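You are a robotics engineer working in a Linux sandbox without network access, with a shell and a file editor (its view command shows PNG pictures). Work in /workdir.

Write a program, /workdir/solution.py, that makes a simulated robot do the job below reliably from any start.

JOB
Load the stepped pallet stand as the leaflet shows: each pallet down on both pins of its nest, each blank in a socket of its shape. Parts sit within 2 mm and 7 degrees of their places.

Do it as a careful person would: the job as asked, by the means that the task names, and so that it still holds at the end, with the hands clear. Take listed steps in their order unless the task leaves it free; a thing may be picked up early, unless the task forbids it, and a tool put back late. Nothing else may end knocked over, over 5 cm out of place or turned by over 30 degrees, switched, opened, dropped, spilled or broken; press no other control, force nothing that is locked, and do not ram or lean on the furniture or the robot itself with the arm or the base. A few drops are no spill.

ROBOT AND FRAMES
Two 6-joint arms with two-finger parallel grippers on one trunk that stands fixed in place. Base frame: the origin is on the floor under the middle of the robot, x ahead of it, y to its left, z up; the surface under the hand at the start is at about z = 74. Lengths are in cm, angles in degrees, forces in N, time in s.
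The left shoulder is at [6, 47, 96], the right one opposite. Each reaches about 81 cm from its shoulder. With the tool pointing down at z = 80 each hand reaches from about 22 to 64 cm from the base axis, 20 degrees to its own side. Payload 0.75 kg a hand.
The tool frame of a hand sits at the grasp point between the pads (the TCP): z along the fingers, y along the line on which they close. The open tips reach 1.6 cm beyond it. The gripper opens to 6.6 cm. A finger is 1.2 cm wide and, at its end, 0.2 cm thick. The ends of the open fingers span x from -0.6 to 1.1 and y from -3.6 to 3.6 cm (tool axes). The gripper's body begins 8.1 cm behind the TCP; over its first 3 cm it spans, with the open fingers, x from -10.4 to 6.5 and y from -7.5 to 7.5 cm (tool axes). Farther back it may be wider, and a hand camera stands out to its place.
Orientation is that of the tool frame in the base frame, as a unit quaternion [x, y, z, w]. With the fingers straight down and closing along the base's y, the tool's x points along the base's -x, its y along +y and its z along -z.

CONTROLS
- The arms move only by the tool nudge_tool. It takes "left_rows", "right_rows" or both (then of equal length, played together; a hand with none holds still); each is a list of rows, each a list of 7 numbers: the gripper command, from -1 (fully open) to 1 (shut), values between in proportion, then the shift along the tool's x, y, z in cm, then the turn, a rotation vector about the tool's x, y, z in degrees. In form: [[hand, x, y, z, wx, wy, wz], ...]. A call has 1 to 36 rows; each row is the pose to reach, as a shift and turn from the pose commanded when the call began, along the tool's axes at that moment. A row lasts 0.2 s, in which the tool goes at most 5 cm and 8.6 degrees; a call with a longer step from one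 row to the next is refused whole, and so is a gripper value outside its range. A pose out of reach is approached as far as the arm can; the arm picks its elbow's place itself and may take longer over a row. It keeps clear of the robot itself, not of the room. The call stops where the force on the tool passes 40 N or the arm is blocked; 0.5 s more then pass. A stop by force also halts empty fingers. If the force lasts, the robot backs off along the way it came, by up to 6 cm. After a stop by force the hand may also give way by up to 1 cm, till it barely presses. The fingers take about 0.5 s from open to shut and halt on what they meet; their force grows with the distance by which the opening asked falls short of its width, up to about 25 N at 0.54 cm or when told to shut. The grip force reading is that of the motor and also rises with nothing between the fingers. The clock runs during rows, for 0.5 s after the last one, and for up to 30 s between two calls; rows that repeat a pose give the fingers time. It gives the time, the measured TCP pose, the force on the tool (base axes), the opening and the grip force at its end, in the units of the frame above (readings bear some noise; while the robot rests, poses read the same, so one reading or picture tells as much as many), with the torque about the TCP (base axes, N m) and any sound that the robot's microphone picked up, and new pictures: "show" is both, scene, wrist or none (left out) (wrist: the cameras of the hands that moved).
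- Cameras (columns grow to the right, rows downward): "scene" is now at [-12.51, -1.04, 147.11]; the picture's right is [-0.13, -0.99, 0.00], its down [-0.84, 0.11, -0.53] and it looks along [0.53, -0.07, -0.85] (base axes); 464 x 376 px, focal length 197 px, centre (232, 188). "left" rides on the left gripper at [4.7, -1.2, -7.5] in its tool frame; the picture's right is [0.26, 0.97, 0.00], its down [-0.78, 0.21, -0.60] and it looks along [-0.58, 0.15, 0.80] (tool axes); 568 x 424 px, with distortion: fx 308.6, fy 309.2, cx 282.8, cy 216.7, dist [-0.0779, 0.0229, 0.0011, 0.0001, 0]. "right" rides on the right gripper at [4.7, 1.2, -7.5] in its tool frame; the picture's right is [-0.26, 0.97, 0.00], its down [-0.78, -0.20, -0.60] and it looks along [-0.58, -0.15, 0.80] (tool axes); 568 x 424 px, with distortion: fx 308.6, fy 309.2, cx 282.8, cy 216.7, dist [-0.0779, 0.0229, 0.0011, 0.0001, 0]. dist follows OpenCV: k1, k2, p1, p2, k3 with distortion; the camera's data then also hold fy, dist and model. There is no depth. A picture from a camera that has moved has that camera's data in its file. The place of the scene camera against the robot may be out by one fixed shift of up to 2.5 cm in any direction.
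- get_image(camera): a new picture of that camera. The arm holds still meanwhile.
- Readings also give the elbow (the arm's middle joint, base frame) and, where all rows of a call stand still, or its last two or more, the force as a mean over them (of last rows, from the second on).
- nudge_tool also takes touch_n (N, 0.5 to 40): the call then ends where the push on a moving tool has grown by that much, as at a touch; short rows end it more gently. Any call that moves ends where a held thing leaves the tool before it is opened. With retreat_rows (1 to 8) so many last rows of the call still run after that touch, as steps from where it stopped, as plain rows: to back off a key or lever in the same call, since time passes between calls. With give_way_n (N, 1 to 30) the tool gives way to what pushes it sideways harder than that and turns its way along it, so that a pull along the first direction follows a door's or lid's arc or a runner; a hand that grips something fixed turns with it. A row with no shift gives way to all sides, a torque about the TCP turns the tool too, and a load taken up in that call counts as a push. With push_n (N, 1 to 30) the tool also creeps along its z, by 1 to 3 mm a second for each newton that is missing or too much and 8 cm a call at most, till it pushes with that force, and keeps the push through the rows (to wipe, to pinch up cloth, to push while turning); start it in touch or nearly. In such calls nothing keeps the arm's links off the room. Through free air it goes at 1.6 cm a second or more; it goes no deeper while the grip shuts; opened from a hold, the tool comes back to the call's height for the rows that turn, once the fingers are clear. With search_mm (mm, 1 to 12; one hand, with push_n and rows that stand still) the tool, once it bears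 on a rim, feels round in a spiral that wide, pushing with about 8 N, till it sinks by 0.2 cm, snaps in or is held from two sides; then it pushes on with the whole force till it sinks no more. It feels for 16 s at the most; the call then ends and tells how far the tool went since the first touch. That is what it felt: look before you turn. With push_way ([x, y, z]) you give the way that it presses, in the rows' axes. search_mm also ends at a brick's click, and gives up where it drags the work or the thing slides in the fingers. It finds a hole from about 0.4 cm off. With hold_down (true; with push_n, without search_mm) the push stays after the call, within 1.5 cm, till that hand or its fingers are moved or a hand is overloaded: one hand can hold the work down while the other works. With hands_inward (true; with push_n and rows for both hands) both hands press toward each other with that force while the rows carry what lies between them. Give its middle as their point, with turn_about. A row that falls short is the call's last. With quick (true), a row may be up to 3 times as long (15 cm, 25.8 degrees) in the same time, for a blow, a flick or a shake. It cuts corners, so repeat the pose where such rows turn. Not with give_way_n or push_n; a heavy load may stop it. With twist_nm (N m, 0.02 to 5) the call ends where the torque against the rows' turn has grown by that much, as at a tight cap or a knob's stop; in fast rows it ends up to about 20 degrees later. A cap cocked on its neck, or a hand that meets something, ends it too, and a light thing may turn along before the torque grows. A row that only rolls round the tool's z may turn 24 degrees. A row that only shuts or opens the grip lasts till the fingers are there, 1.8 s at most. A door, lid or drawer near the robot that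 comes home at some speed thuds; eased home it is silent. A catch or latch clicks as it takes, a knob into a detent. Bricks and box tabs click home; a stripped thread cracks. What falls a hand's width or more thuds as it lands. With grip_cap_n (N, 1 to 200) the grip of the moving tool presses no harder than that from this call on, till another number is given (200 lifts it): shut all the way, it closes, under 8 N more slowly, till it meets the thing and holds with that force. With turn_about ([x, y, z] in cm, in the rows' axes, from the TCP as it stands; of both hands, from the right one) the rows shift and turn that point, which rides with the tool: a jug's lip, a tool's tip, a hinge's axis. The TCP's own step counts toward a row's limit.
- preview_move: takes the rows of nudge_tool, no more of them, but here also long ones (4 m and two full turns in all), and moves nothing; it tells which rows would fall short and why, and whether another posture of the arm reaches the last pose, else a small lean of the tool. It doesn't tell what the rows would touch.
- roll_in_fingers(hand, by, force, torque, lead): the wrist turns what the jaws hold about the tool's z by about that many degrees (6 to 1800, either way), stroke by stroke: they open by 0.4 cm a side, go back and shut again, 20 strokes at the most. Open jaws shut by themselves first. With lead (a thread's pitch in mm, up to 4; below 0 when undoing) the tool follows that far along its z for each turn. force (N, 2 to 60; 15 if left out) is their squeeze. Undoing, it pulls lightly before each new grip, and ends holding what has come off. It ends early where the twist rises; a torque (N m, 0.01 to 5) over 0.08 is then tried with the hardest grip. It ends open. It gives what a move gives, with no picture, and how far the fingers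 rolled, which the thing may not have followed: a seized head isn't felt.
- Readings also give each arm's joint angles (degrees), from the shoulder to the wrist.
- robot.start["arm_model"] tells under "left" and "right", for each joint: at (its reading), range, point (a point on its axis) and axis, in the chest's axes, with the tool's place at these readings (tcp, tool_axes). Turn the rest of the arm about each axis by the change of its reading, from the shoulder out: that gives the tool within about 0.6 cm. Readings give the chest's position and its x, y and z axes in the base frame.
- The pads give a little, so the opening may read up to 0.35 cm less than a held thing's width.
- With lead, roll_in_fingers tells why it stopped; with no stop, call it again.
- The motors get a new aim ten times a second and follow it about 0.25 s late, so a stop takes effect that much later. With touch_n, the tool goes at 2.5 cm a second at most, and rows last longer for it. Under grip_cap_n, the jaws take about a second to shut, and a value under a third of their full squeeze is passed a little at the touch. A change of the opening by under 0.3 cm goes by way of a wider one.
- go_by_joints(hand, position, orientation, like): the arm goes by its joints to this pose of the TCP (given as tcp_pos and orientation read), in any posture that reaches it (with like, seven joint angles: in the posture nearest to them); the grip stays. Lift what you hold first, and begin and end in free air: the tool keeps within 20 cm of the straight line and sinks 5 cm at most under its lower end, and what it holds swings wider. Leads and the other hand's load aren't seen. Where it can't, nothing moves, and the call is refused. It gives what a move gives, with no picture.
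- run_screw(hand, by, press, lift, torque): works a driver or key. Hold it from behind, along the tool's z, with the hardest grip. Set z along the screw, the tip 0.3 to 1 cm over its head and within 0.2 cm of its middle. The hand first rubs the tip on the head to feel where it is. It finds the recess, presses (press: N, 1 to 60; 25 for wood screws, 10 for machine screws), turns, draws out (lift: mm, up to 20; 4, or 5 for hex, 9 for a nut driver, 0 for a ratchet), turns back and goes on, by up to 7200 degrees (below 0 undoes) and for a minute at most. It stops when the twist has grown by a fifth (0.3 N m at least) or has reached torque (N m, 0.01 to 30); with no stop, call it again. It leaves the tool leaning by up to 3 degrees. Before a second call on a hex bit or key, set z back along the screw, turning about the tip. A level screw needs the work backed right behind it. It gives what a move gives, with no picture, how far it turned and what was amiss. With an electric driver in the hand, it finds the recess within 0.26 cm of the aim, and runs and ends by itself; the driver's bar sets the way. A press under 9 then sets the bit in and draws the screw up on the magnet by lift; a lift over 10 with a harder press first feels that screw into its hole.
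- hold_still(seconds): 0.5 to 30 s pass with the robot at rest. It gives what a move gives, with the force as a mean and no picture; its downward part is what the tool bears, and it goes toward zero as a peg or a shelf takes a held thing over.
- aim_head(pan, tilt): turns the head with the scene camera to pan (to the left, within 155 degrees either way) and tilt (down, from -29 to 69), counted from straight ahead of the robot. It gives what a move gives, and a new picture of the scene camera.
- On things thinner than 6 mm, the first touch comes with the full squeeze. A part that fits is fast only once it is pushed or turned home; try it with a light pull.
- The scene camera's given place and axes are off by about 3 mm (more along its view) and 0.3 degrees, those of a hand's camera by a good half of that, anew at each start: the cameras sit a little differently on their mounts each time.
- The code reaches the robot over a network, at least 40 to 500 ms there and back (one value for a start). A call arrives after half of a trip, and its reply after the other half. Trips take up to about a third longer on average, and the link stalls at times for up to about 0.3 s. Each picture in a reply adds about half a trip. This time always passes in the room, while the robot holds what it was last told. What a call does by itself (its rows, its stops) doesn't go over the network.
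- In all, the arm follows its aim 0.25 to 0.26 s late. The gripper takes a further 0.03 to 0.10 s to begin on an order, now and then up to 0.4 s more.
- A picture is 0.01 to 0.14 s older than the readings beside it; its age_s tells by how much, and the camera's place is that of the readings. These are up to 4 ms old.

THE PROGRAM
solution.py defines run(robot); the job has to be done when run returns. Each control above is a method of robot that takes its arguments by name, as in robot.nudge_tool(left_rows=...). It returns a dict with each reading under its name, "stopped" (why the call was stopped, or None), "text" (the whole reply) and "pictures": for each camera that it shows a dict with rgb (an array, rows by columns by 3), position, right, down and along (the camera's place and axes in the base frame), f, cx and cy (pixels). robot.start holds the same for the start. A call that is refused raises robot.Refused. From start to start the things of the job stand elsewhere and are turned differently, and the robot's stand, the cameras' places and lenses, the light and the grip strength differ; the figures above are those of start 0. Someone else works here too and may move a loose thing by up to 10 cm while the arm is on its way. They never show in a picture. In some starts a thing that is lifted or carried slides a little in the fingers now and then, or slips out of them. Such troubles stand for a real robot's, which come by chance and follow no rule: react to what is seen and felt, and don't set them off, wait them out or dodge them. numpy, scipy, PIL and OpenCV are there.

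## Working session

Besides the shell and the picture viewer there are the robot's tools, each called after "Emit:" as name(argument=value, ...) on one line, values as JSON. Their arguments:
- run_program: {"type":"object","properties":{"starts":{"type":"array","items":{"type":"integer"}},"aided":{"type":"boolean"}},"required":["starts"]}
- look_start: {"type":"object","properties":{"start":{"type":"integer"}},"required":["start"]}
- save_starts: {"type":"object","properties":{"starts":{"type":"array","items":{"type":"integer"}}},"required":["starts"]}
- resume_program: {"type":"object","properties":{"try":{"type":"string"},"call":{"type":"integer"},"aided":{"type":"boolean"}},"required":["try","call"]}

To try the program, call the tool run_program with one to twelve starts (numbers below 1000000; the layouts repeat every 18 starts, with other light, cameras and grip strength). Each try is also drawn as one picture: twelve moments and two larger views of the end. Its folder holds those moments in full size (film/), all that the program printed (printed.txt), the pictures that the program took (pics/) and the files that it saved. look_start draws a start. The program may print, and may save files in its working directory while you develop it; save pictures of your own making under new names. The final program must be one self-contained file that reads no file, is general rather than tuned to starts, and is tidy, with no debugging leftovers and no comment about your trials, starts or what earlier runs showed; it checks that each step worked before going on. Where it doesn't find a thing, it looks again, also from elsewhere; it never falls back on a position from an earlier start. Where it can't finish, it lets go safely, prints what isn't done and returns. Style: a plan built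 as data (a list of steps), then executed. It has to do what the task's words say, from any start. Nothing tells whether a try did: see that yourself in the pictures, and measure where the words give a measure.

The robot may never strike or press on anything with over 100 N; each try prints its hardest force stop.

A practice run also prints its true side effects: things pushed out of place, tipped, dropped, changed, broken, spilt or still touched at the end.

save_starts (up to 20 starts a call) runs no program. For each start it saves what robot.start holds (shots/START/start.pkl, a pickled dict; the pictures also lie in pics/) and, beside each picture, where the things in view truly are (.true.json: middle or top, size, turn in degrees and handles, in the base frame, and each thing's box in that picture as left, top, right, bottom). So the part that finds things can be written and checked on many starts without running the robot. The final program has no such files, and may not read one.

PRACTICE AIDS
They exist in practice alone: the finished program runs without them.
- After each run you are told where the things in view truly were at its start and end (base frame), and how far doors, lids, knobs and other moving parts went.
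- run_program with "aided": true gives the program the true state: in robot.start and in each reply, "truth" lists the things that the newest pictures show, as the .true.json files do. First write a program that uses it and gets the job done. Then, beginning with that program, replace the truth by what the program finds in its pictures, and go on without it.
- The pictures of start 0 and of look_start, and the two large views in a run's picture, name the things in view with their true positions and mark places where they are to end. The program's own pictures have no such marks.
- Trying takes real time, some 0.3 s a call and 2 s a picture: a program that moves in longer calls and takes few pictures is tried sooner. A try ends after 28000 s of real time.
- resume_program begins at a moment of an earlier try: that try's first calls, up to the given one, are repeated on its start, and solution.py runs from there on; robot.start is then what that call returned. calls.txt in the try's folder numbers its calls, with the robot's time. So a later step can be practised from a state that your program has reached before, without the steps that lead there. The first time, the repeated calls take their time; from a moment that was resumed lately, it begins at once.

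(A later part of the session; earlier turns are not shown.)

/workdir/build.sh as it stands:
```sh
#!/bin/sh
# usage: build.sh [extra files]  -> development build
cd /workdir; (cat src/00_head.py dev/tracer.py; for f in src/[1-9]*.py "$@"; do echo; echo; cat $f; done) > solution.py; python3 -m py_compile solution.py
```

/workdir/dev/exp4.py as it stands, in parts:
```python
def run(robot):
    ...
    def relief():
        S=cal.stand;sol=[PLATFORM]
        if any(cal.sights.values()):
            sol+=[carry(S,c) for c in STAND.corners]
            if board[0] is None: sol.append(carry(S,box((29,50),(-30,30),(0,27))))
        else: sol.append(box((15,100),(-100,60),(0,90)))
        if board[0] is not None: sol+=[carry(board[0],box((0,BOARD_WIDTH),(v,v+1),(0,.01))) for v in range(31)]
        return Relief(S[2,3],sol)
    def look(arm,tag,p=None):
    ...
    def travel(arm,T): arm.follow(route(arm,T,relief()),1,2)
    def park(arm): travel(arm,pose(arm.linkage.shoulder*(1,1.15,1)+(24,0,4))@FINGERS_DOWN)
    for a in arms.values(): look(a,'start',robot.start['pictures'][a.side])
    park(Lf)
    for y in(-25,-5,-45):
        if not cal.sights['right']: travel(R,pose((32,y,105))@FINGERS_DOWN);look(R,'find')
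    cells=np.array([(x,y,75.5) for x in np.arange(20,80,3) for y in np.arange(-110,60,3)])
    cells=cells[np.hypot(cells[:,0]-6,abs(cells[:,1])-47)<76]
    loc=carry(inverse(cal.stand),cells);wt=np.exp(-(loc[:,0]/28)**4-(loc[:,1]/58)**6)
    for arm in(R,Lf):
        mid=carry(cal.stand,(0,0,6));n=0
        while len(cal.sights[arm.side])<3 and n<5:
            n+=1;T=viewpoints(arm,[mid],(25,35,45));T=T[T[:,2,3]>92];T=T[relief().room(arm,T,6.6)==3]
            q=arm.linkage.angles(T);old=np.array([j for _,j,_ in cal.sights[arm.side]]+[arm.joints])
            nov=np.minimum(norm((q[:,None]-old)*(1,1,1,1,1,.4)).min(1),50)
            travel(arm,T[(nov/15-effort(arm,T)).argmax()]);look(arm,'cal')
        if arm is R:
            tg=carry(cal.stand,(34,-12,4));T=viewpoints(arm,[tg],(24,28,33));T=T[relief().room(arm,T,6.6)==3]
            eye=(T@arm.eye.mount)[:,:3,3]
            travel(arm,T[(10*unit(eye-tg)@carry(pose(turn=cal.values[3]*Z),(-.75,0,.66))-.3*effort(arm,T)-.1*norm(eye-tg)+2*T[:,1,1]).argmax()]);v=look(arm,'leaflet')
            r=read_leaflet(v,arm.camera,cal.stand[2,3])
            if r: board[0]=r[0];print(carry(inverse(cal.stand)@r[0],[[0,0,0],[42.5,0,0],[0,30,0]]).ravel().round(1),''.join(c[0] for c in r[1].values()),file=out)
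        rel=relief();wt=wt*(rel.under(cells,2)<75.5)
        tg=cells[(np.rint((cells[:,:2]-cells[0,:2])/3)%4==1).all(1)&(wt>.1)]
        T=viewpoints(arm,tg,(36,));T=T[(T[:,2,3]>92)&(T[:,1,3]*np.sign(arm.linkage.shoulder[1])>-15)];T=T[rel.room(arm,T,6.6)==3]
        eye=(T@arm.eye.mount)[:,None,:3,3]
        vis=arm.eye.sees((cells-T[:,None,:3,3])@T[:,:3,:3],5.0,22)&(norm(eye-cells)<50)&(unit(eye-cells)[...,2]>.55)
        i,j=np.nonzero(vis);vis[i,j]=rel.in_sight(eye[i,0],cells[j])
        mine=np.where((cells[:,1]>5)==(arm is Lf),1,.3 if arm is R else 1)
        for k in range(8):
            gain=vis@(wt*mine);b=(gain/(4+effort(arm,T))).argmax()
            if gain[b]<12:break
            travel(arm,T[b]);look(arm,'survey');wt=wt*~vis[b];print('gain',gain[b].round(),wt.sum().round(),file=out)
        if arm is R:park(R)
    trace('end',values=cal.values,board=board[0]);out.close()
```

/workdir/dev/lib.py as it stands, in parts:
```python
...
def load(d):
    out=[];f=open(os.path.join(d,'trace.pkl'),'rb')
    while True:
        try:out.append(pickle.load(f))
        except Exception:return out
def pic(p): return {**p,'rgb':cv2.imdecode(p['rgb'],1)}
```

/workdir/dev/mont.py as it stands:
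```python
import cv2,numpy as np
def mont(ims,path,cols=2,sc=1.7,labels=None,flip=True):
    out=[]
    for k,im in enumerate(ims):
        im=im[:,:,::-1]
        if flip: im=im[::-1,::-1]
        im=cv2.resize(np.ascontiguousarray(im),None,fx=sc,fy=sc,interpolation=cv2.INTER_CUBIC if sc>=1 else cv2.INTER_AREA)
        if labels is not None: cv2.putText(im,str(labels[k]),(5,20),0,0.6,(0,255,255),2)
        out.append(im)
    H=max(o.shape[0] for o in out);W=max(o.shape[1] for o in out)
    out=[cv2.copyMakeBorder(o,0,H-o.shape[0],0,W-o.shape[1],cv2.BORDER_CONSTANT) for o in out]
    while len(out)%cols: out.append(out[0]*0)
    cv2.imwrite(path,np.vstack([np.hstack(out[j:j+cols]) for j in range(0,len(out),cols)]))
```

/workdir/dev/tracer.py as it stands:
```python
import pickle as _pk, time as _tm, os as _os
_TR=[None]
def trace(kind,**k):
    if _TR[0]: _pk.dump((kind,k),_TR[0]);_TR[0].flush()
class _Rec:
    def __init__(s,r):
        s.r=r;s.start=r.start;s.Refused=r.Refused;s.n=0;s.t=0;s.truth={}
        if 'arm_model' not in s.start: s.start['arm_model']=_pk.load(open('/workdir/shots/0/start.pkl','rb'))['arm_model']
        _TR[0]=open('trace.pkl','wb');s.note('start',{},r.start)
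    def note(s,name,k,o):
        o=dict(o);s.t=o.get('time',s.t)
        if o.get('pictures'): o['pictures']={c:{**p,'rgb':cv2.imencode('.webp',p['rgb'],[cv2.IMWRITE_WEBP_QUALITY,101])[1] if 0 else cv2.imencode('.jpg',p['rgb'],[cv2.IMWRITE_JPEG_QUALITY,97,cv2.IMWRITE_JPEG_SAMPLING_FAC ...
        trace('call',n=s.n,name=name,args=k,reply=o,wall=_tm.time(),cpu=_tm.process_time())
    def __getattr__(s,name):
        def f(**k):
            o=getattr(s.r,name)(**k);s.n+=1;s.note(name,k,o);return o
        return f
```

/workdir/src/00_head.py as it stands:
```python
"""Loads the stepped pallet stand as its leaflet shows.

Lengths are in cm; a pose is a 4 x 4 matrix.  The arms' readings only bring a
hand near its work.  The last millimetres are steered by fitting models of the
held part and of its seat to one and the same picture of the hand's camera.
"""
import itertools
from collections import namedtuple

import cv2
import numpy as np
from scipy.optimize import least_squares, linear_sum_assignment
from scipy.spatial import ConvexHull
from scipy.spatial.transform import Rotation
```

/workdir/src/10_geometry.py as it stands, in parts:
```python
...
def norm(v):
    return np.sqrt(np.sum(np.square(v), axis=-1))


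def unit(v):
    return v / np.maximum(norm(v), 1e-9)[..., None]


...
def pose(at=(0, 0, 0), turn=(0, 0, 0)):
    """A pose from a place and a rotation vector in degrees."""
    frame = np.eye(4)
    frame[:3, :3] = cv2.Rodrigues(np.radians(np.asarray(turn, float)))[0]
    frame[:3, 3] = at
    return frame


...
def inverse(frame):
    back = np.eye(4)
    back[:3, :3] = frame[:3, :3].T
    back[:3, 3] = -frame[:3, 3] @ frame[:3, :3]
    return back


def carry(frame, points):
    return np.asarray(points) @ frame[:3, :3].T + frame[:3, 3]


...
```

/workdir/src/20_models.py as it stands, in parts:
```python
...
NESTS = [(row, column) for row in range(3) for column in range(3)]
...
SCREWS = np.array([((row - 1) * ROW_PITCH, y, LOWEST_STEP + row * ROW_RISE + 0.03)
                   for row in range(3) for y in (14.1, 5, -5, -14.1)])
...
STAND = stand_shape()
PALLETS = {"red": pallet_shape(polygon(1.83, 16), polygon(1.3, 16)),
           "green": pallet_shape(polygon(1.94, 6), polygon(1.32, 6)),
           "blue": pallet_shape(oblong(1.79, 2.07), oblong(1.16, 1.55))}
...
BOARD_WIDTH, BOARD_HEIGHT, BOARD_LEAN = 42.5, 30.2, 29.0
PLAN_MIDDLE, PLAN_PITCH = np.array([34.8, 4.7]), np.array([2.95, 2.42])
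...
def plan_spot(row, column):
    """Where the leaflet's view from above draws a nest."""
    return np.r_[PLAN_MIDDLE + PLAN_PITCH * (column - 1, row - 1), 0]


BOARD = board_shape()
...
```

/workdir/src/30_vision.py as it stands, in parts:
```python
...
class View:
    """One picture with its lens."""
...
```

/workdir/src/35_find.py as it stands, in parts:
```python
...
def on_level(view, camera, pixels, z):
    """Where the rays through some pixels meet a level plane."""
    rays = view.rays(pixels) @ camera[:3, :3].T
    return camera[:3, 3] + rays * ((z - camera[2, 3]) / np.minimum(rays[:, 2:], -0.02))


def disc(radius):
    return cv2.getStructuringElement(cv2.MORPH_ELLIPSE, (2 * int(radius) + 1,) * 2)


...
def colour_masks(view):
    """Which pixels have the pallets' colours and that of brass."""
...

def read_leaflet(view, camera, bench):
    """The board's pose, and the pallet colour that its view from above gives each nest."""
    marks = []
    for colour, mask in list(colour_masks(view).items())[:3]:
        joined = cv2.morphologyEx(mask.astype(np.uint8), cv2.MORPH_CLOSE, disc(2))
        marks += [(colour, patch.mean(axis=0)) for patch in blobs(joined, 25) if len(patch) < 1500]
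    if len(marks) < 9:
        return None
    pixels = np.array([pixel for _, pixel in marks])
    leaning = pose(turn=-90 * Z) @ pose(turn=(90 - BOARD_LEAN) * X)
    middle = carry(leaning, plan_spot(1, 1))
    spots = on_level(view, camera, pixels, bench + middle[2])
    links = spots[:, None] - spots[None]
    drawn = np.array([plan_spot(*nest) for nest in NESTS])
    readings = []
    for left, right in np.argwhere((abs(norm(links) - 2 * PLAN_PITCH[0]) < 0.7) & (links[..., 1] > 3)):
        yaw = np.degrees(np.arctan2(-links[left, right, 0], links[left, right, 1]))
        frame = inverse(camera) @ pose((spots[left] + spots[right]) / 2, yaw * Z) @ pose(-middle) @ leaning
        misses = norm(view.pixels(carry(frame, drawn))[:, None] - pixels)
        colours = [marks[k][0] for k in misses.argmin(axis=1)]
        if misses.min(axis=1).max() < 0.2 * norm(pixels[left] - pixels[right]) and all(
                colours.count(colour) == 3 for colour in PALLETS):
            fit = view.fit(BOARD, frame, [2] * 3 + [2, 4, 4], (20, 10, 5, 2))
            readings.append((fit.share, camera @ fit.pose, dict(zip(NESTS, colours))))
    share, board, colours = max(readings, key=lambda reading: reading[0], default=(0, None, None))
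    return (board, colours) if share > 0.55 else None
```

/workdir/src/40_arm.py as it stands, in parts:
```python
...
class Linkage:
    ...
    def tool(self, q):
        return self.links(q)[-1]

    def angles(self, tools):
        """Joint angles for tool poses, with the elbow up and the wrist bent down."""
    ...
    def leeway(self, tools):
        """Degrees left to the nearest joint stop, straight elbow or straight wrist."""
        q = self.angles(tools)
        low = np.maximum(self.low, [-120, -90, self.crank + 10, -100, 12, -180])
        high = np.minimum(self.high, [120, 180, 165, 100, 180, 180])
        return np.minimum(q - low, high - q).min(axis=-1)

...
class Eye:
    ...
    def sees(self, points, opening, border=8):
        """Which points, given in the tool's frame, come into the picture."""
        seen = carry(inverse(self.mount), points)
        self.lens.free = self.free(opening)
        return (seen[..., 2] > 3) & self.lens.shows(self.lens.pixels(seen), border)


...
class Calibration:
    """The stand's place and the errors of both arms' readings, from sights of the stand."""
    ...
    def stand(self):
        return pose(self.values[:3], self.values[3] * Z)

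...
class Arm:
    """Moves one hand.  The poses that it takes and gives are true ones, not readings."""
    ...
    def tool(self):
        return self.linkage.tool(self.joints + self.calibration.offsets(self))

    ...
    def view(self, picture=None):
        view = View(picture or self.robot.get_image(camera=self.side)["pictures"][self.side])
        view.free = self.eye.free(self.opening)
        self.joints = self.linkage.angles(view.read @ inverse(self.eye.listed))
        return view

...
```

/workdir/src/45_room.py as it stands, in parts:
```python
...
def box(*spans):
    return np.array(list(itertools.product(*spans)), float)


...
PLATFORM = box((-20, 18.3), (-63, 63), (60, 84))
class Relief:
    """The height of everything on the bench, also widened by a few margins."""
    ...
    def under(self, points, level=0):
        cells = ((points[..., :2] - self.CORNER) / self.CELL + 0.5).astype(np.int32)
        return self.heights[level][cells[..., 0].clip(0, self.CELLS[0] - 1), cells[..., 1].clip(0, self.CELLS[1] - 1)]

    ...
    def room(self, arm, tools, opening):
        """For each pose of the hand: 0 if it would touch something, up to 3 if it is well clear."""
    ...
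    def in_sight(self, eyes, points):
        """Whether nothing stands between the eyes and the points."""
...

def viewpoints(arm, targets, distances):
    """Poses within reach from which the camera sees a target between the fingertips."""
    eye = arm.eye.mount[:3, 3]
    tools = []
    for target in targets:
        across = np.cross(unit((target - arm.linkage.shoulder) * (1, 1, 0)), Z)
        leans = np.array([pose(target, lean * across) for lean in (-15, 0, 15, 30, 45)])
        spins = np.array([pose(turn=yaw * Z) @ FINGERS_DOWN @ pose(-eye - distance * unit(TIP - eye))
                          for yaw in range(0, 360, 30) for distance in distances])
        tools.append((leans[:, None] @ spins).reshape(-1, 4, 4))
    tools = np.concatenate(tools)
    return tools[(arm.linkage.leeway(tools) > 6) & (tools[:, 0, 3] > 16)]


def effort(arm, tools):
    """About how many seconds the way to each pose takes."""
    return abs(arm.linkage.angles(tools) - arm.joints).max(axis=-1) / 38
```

View /workdir/pics/m.png

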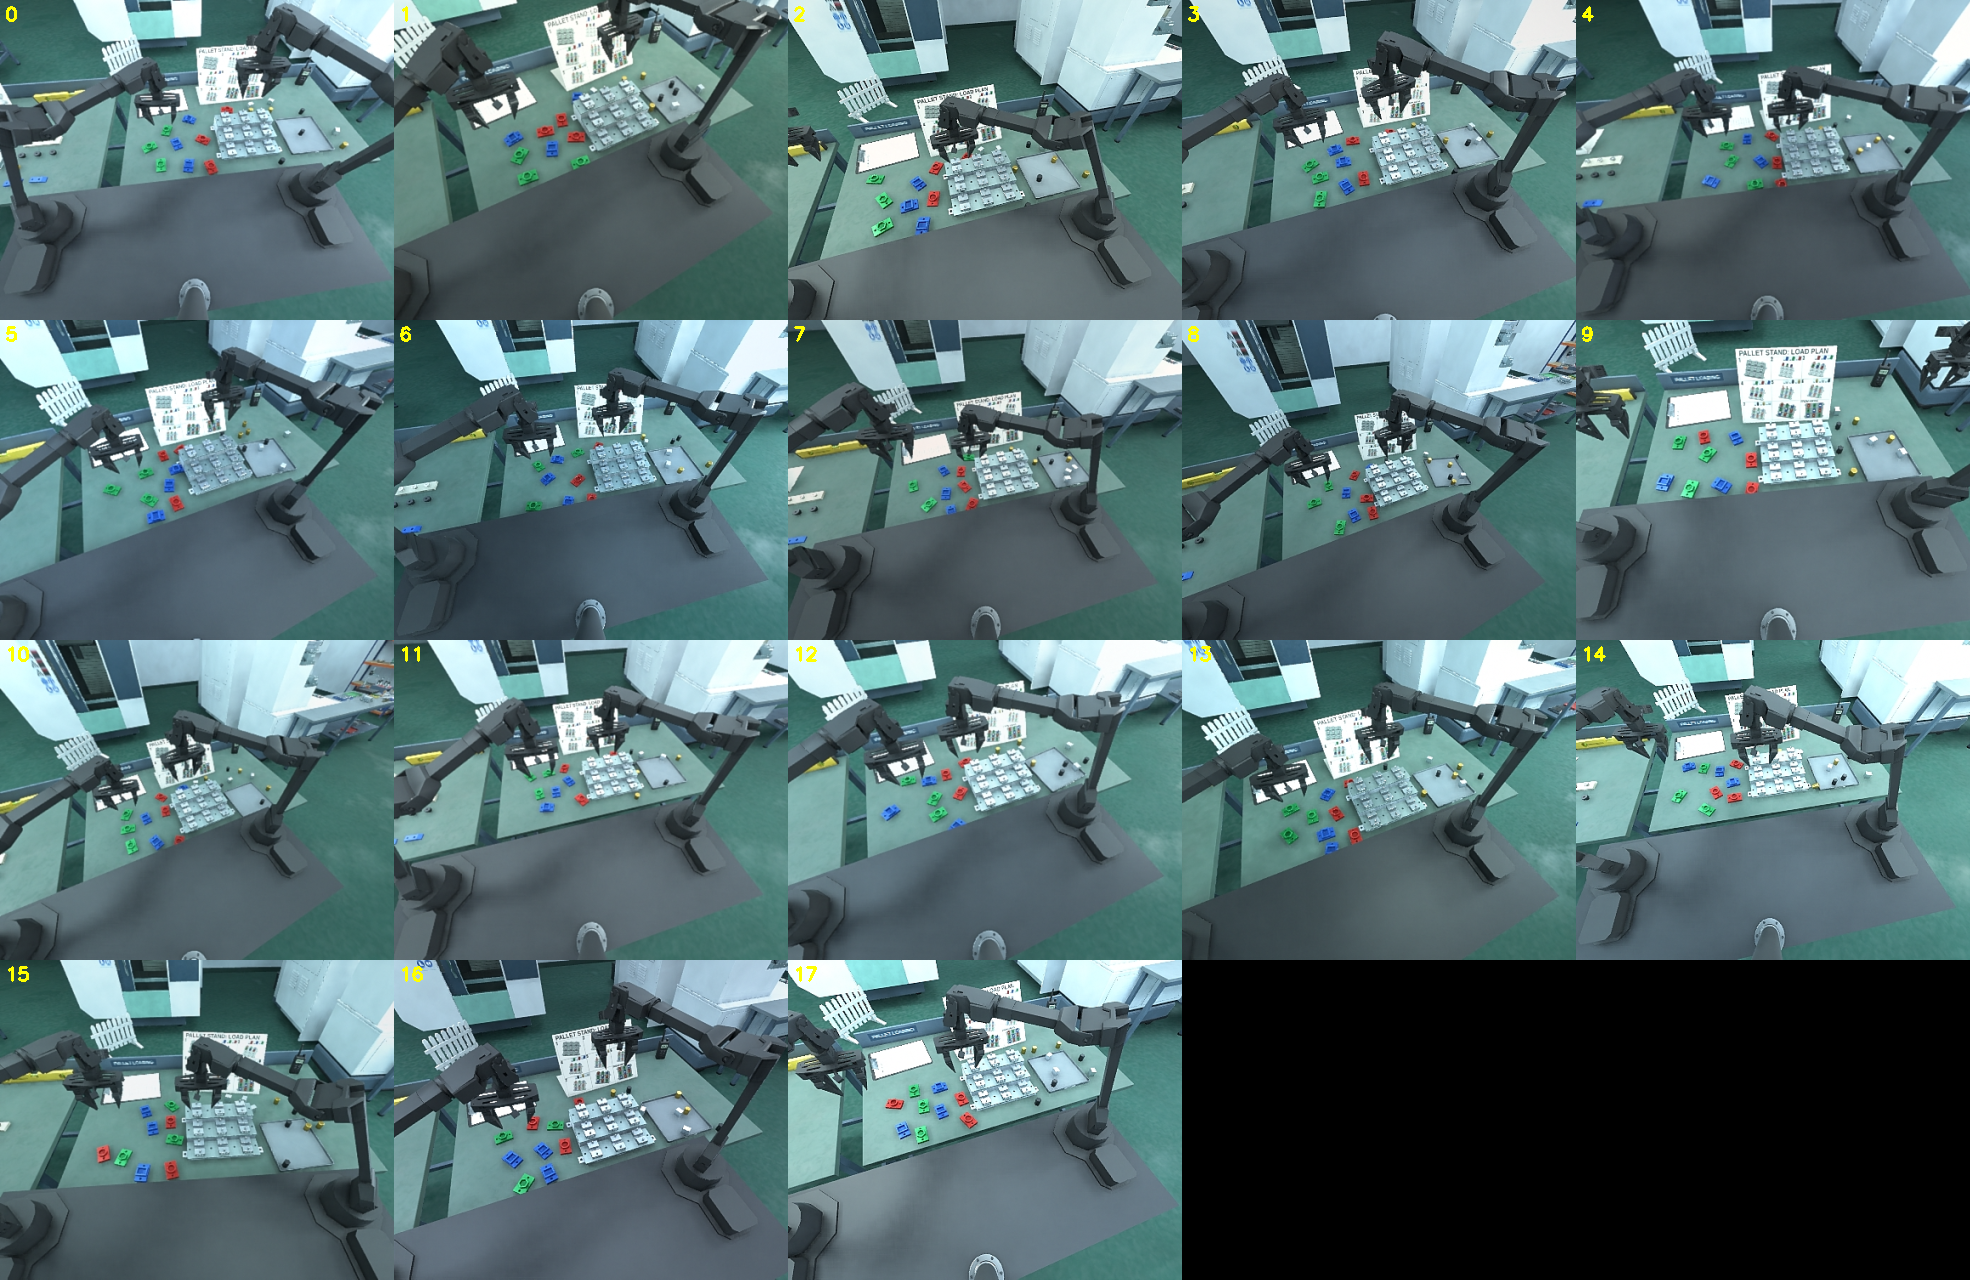

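```bash
cd /workdir && python3 - <<'E'
s=open('src/45_room.py').read()
a=s.index('def viewpoints');b=s.index('def effort')
s=s[:a]+'''def lookouts(arm, bench):
    """A spread of easy poses well above the bench, to look around from."""
    q = np.random.default_rng(0).uniform((-100, -45, 25, -40, 20, -165), (100, 62, 150, 40, 115, 165), (30000, 6))
    tools = arm.linkage.tool(q)
    x, y, z = tools[:, :3, 3].T
    return tools[(abs(z - bench - 28) < 16) & (x > 20) & (y * np.sign(arm.linkage.shoulder[1]) > -20)
                 & (tools[:, 2, 2] < -0.4) & (arm.linkage.leeway(tools) > 6)][:4000]


def sharpness(arm, tools, points, relief, facing=Z):
    """For each pose, the pixels that a cm at each point would take up; zero where it isn't seen."""
    eyes = (tools @ arm.eye.mount)[:, :3, 3]
    links = eyes[:, None] - points
    steepness = unit(links) @ facing
    seen = arm.eye.sees((points - tools[:, None, :3, 3]) @ tools[:, :3, :3], arm.opening - 1.4, 24) & (steepness > 0.45)
    which, where = np.nonzero(seen)
    seen[which, where] = relief.in_sight(eyes[which], points[where])
    return seen * arm.eye.lens.focal[0] * np.sqrt(abs(steepness)) / norm(links)


'''+s[b:]
open('src/45_room.py','w').write(s)

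s=open('dev/exp4.py').read()
a=s.index("    for arm in(R,Lf):")
s=s[:a]+'''    for arm in(R,Lf):
        P=lookouts(arm,74);n=0
        def pool(): return P[relief().room(arm,P,6.6)==3]
        T=pool();sh=sharpness(arm,T,carry(cal.stand,SCREWS+.1*Z),relief());good=np.sqrt(sh).mean(1);tried=[arm.joints]
        while len(cal.sights[arm.side])<3 and n<5:
            n+=1
            q=arm.linkage.angles(T);nov=np.minimum(norm((q[:,None]-np.array(tried))*(1,1,1,1,1,.4)).min(1),50)
            travel(arm,T[(10*good/good.max()+nov/15-.7*effort(arm,T)).argmax()]);look(arm,'cal');tried.append(arm.joints)
        if arm is R:
            pts=carry(cal.stand,[(31+v*.485,y,v*.875) for v in(2,8) for y in np.arange(-22,0,3)])
            sol=[PLATFORM]+[carry(cal.stand,c) for c in STAND.corners]
            sh=sharpness(arm,T,pts,Relief(74,sol),cal.stand[:3,:3]@(-.875,0,.485));w=np.ones(len(pts))
            for k in range(3):
                b=(np.minimum(sh,9)@w/w.sum()-.3*effort(arm,T)).argmax();travel(arm,T[b]);v=look(arm,'leaflet');w=w*np.where(sh[b]>0,.3,1);sh[b]=0
                r=read_leaflet(v,arm.camera,cal.stand[2,3])
                if r: board[0]=r[0];print(carry(inverse(cal.stand)@r[0],[[0,0,0],[42.5,0,0],[0,30,0]]).ravel().round(1),''.join(c[0] for c in r[1].values()),file=out);break
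        rel=relief();wt=wt*(rel.under(cells,2)<75.5);T=pool()
        vis=sharpness(arm,T,cells,rel)>6
        mine=np.where((cells[:,1]>5)==(arm is Lf),1,.3 if arm is R else 1)
        if arm is Lf: wt=np.maximum(wt,wt0*(cells[:,1]>0))
        for k in range(8):
            gain=vis@(wt*mine);b=(gain/(4+effort(arm,T))).argmax()
            if gain[b]<8:break
            travel(arm,T[b]);look(arm,'survey');wt=wt*~vis[b];print('gain',gain[b].round(),wt.sum().round(),file=out)
        if arm is R:park(R)
    trace('end',values=cal.values,board=board[0]);out.close()
'''
s=s.replace("/58)**6)","/58)**6);wt0=wt")
open('dev/exp4.py','w').write(s)
E
cat > dev/t.py <<'E'
from lib import *
import time
class Rb: pass
r=Rb();r.start=pickle.load(open('shots/3/start.pkl','rb'))
cal=Calibration(74.);cal.values=load('runs/006_start3')[-1][1]['values'];print(cal.values)
for s in('left','right'):
    a=Arm(r,s,cal);t=time.time();P=lookouts(a,74);print(len(P))
    rel=Relief(74,[PLATFORM]+[carry(cal.stand,c) for c in STAND.corners])
    T=P[rel.room(a,P,6.6)==3];print(len(T),time.time()-t)
    sh=sharpness(a,T,carry(cal.stand,SCREWS+.1*Z),rel);g=np.sqrt(sh).mean(1);o=np.argsort(-g)[:6];print(sh[o],a.linkage.angles(T[o]),time.time()-t)
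T=load('runs/006_start3')
calls={k['n']:k for t,k in T if t=='call'}
ims=[]
for t,k in T:
    if t=='look' and k['n'] in(3,5,7,13):
        v=View(pic(calls[k['n']]['reply']['pictures'][k['side']]));m=colour_masks(v)
        ims+=[v.rgb,np.dstack([m[c] for c in PALLETS]).astype(np.uint8)*255]
        print(read_leaflet(v,k['camera'],74))
mont(ims,'pics/m.png',4,0.85)
E
python3 dev/t.py
```

```text
[ 37.41 -31.67  73.86  -2.03   0.     0.     0.     0.     0.     0.     0.     0.     0.     0.     0.     0.     0.32   0.39   0.18  -7.31   1.51  -2.68   0.02  -0.02
   0.     0.1    0.09  -0.01]
4000
3987 0.30113768577575684
[[7.83 7.36 0.   5.45 7.93 7.41 6.4  5.41 7.41 6.94 6.02 5.1 ]
 [8.27 7.6  6.46 0.   9.34 8.42 6.94 5.65 0.   8.63 6.99 5.61]
 [8.85 7.98 0.   0.   9.18 8.19 6.7  5.44 8.57 7.66 6.29 5.12]
 [0.   7.02 6.07 5.16 7.07 6.58 5.72 4.88 6.18 5.8  5.11 4.41]
 [8.22 7.98 7.05 5.97 7.53 7.32 6.51 5.55 0.   6.24 5.63 0.  ]
 [5.22 4.63 3.99 3.47 5.79 5.03 4.24 3.63 6.25 5.31 4.4  3.71]] [[ -68.73   34.41   56.79  -13.07   28.49 -131.94]
 [ -65.81   47.41   37.16   12.59   40.81  153.18]
 [ -77.23   50.79   28.37   32.4    71.1   119.36]
 [ -79.47   25.17   71.62   31.26   30.64 -157.16]
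 [ -85.48   43.76   45.85   37.64   50.06  164.63]
 [ -41.97   35.05   30.81  -27.1    79.9   154.19]] 0.34322118759155273
4000
3969 0.2506430149078369
[[ 7.84  7.58  6.63  5.57 10.32  9.82  8.07  6.38 13.61 12.59  9.52  7.02]
 [ 6.57  7.47  8.01  7.84  6.62  7.6   8.2   8.01  6.25  7.16  7.71  7.53]
 [ 9.03  0.    7.38  6.1  10.7  10.05  8.25  6.56 11.49 10.67  8.52  6.61]
 [ 5.77  7.22  0.    9.98  5.95  7.67  9.9  11.38  5.73  7.46  9.74 11.31]
 [ 7.33  7.57  7.19  0.    8.05  8.35  7.87  6.91  8.25  8.6   8.05  7.  ]
 [ 5.83  7.5   9.63 11.06  5.98  7.98 10.83 12.97  0.    0.   10.53 12.75]] [[  20.96   41.71   51.13   24.46  108.14   98.71]
 [  42.4   -18.63  112.72  -24.02   89.66  -48.45]
 [  36.63    0.79  106.45    3.75   48.35  137.6 ]
 [   4.75  -24.77  133.75    1.86   41.62 -117.36]
 [  30.14   18.48   64.73    6.88  113.57    8.35]
 [   5.47  -17.07  132.23   -2.05   48.49 -116.63]] 0.2734799385070801
None
None
None
None
```

View /workdir/pics/m.png

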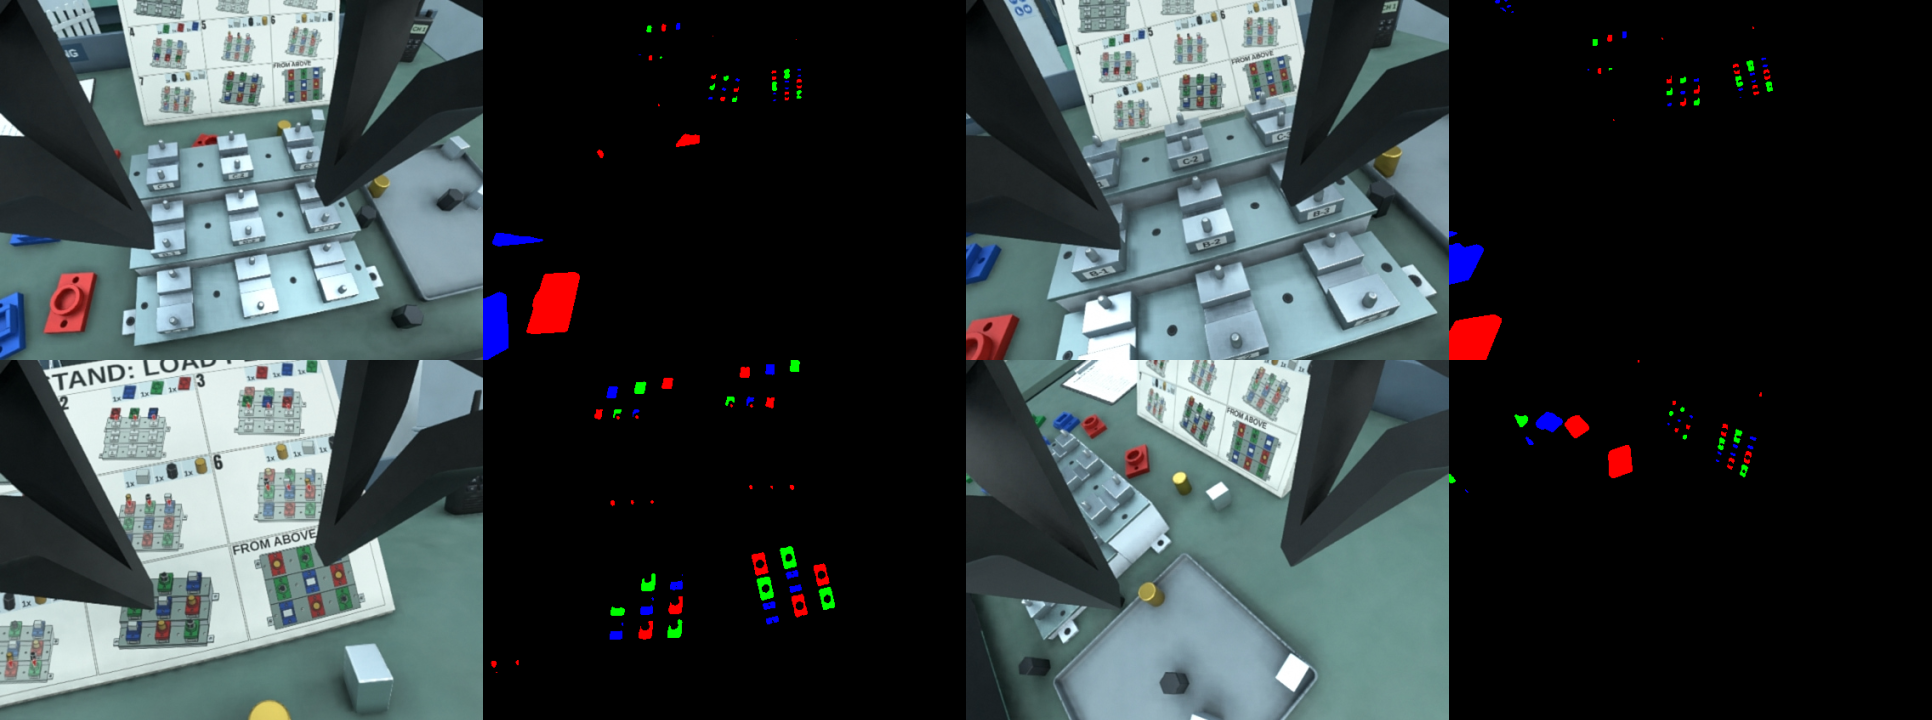

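```bash
cd /workdir && python3 - <<'E'
s=open('src/35_find.py').read()
a=s.index('def read_leaflet')
s=s[:a]+'''def read_leaflet(view, camera, bench):
    """The board's pose, and the pallet colour that its view from above gives each nest."""
    masks = colour_masks(view)
    inks = cv2.GaussianBlur(np.dstack([masks[colour] for colour in PALLETS]).astype(np.float32), (0, 0), 1)
    ends = np.array([[plan_spot(*nest) + end * Y for end in (-0.72, 0.72)] for nest in NESTS])

    def inked(points):
        spots = np.clip(np.rint(view.pixels(points)), 0, view.size - 1).astype(int)
        return inks[spots[..., 1], spots[..., 0]].mean(axis=-2)

    pixels = 2 * np.argwhere(cv2.dilate(inks.max(axis=2), disc(6))[::2, ::2] > 0.3)[:, ::-1]
    if not len(pixels):
        return None
    guesses = []
    for yaw in range(-130, -49, 5):
        leaning = pose(turn=yaw * Z) @ pose(turn=(90 - BOARD_LEAN) * X)
        middle = carry(leaning, plan_spot(1, 1))
        feet = on_level(view, camera, pixels, bench + middle[2]) - middle
        scores = np.sqrt(inked(carry(inverse(camera), feet[:, None, None] + carry(leaning, ends))).max(axis=2))
        best = scores.mean(axis=1).argmax()
        guesses.append((scores[best].mean(), inverse(camera) @ pose(feet[best]) @ leaning))
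    fit = view.fit(BOARD, max(guesses, key=lambda guess: guess[0])[1], [2] * 3 + [2, 4, 4], (14, 8, 4, 2))
    shares = inked(carry(fit.pose, ends))
    colours = [list(PALLETS)[k] for k in shares.argmax(axis=1)]
    trace("leaflet", share=fit.share, shares=shares)  # DEV
    if fit.share > 0.55 and shares.max(axis=1).min() > 0.25 and all(colours.count(c) == 3 for c in PALLETS):
        return camera @ fit.pose, dict(zip(NESTS, colours))
    return None
'''
open('src/35_find.py','w').write(s)
E
cat > dev/t.py <<'E'
from lib import *
import time,lib
lib.trace=lambda k,**a:print(round(a['share'],2),a['shares'].max(1))
T=load('runs/006_start3')
calls={k['n']:k for t,k in T if t=='call'}
for t,k in T:
    if t=='look' and k['side']=='right':
        v=View(pic(calls[k['n']]['reply']['pictures'][k['side']]));t=time.time()
        r=read_leaflet(v,k['camera'],73.86);print(k['n'],r and (carry(pose(turn=2.03*Z)@pose((-37.41,31.67,-73.86))@r[0],[[0,0,0],[42.5,0,0],[0,30,0]]).ravel().round(1),''.join(c[0] for c in r[1].values())),time.time()-t)
E
python3 dev/t.py; ./build.sh dev/exp4.py
```

```text
0.18 [1.   1.   0.03 1.   1.   0.97 0.16 0.5  0.5 ]
0 None 0.2697572708129883
0.11 [1.   1.   0.   1.   1.   0.65 0.5  1.   1.  ]
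3 None 0.25804829597473145
0.2 [0.8  0.83 0.56 0.95 0.96 0.93 0.97 0.99 0.94]
5 None 0.22675108909606934
0.59 [0.39 0.15 0.03 0.58 0.26 0.06 0.72 0.36 0.1 ]
7 None 0.3402543067932129
0.79 [0.65 0.82 0.84 0.97 0.88 0.93 0.93 0.97 0.81]
9 (array([ 28. ,  16.8,  -0.4,  28. , -25.7,  -0.9,  43.3,  16.5,  25.4]), 'brggbrrgb') 0.1347332000732422
0.31 [1.   1.   0.96 1.   1.   0.94 1.   1.   1.  ]
11 None 0.46141529083251953
0.76 [0.73 0.85 0.94 0.94 0.87 0.95 0.93 0.88 0.8 ]
13 (array([ 27.4,  17.3,  -0.6,  27.5, -25.2,  -1. ,  42.6,  17.1,  25.3]), 'brggbrrgb') 0.19254279136657715
0.0 [1. 1. 1. 1. 1. 1. 1. 1. 1.]
15 None 0.5638635158538818
17 None 0.02384042739868164
0.11 [1.   1.   0.   1.   1.   0.   0.5  0.84 0.23]
19 None 0.39788293838500977
```

```bash
cd /workdir && python3 - <<'E'
s=open('src/35_find.py').read()
s=s.replace('''        scores = np.sqrt(inked(carry(inverse(camera), feet[:, None, None] + carry(leaning, ends))).max(axis=2))
        best = scores.mean(axis=1).argmax()
        guesses.append((scores[best].mean(), inverse(camera) @ pose(feet[best]) @ leaning))
''','''        on, between = (np.sqrt(inked(carry(inverse(camera), feet[:, None, None] + carry(leaning, spots))).max(axis=2))
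                       for spots in (ends, ends + PLAN_PITCH[0] / 2 * X))
        scores = (on - between).mean(axis=1)
        guesses.append((scores.max(), inverse(camera) @ pose(feet[scores.argmax()]) @ leaning))
''')
open('src/35_find.py','w').write(s)
s=open('dev/exp4.py').read()
s=s.replace("(31+v*.485,y,v*.875) for v in(2,8) for y in np.arange(-22,0,3)","(29+v*.485,y,v*.875) for v in(2,8) for y in np.arange(-24,-5,3)").replace("box((29,50)","box((27,50)")
open('dev/exp4.py','w').write(s)
E
python3 dev/t.py; ./build.sh dev/exp4.py
```

```text
0.12 [1.   1.   0.03 0.5  1.   0.22 0.36 0.   0.11]
0 None 0.5313262939453125
0.84 [0.39 0.77 0.63 0.92 0.61 0.89 0.81 0.92 0.59]
3 (array([ 27.3,  15.6,   0.8,  27.9, -26.9,  -0.4,  41.5,  15. ,  27.2]), 'brggbrrgb') 0.4743165969848633
0.54 [0.2  0.69 0.91 0.64 0.36 0.81 0.44 0.78 0.48]
5 None 0.39773988723754883
0.49 [0.68 0.99 1.   1.   0.82 1.   1.   1.   0.  ]
7 None 0.6090569496154785
0.79 [0.65 0.82 0.84 0.97 0.88 0.93 0.93 0.97 0.81]
9 (array([ 28. ,  16.8,  -0.4,  28. , -25.7,  -0.9,  43.3,  16.5,  25.4]), 'brggbrrgb') 0.21796965599060059
0.08 [0.36 1.   0.   0.3  0.47 0.   1.   0.   0.  ]
11 None 0.8643991947174072
0.76 [0.73 0.85 0.94 0.94 0.87 0.95 0.93 0.88 0.8 ]
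13 (array([ 27.4,  17.3,  -0.6,  27.5, -25.2,  -1. ,  42.6,  17.1,  25.3]), 'brggbrrgb') 0.3279392719268799
0.16 [1. 0. 0. 1. 0. 0. 1. 0. 0.]
15 None 1.0483520030975342
17 None 0.02492356300354004
0.36 [0.43 0.44 0.49 0.18 0.43 0.5  0.18 0.5  0.21]
19 None 0.7051680088043213
```

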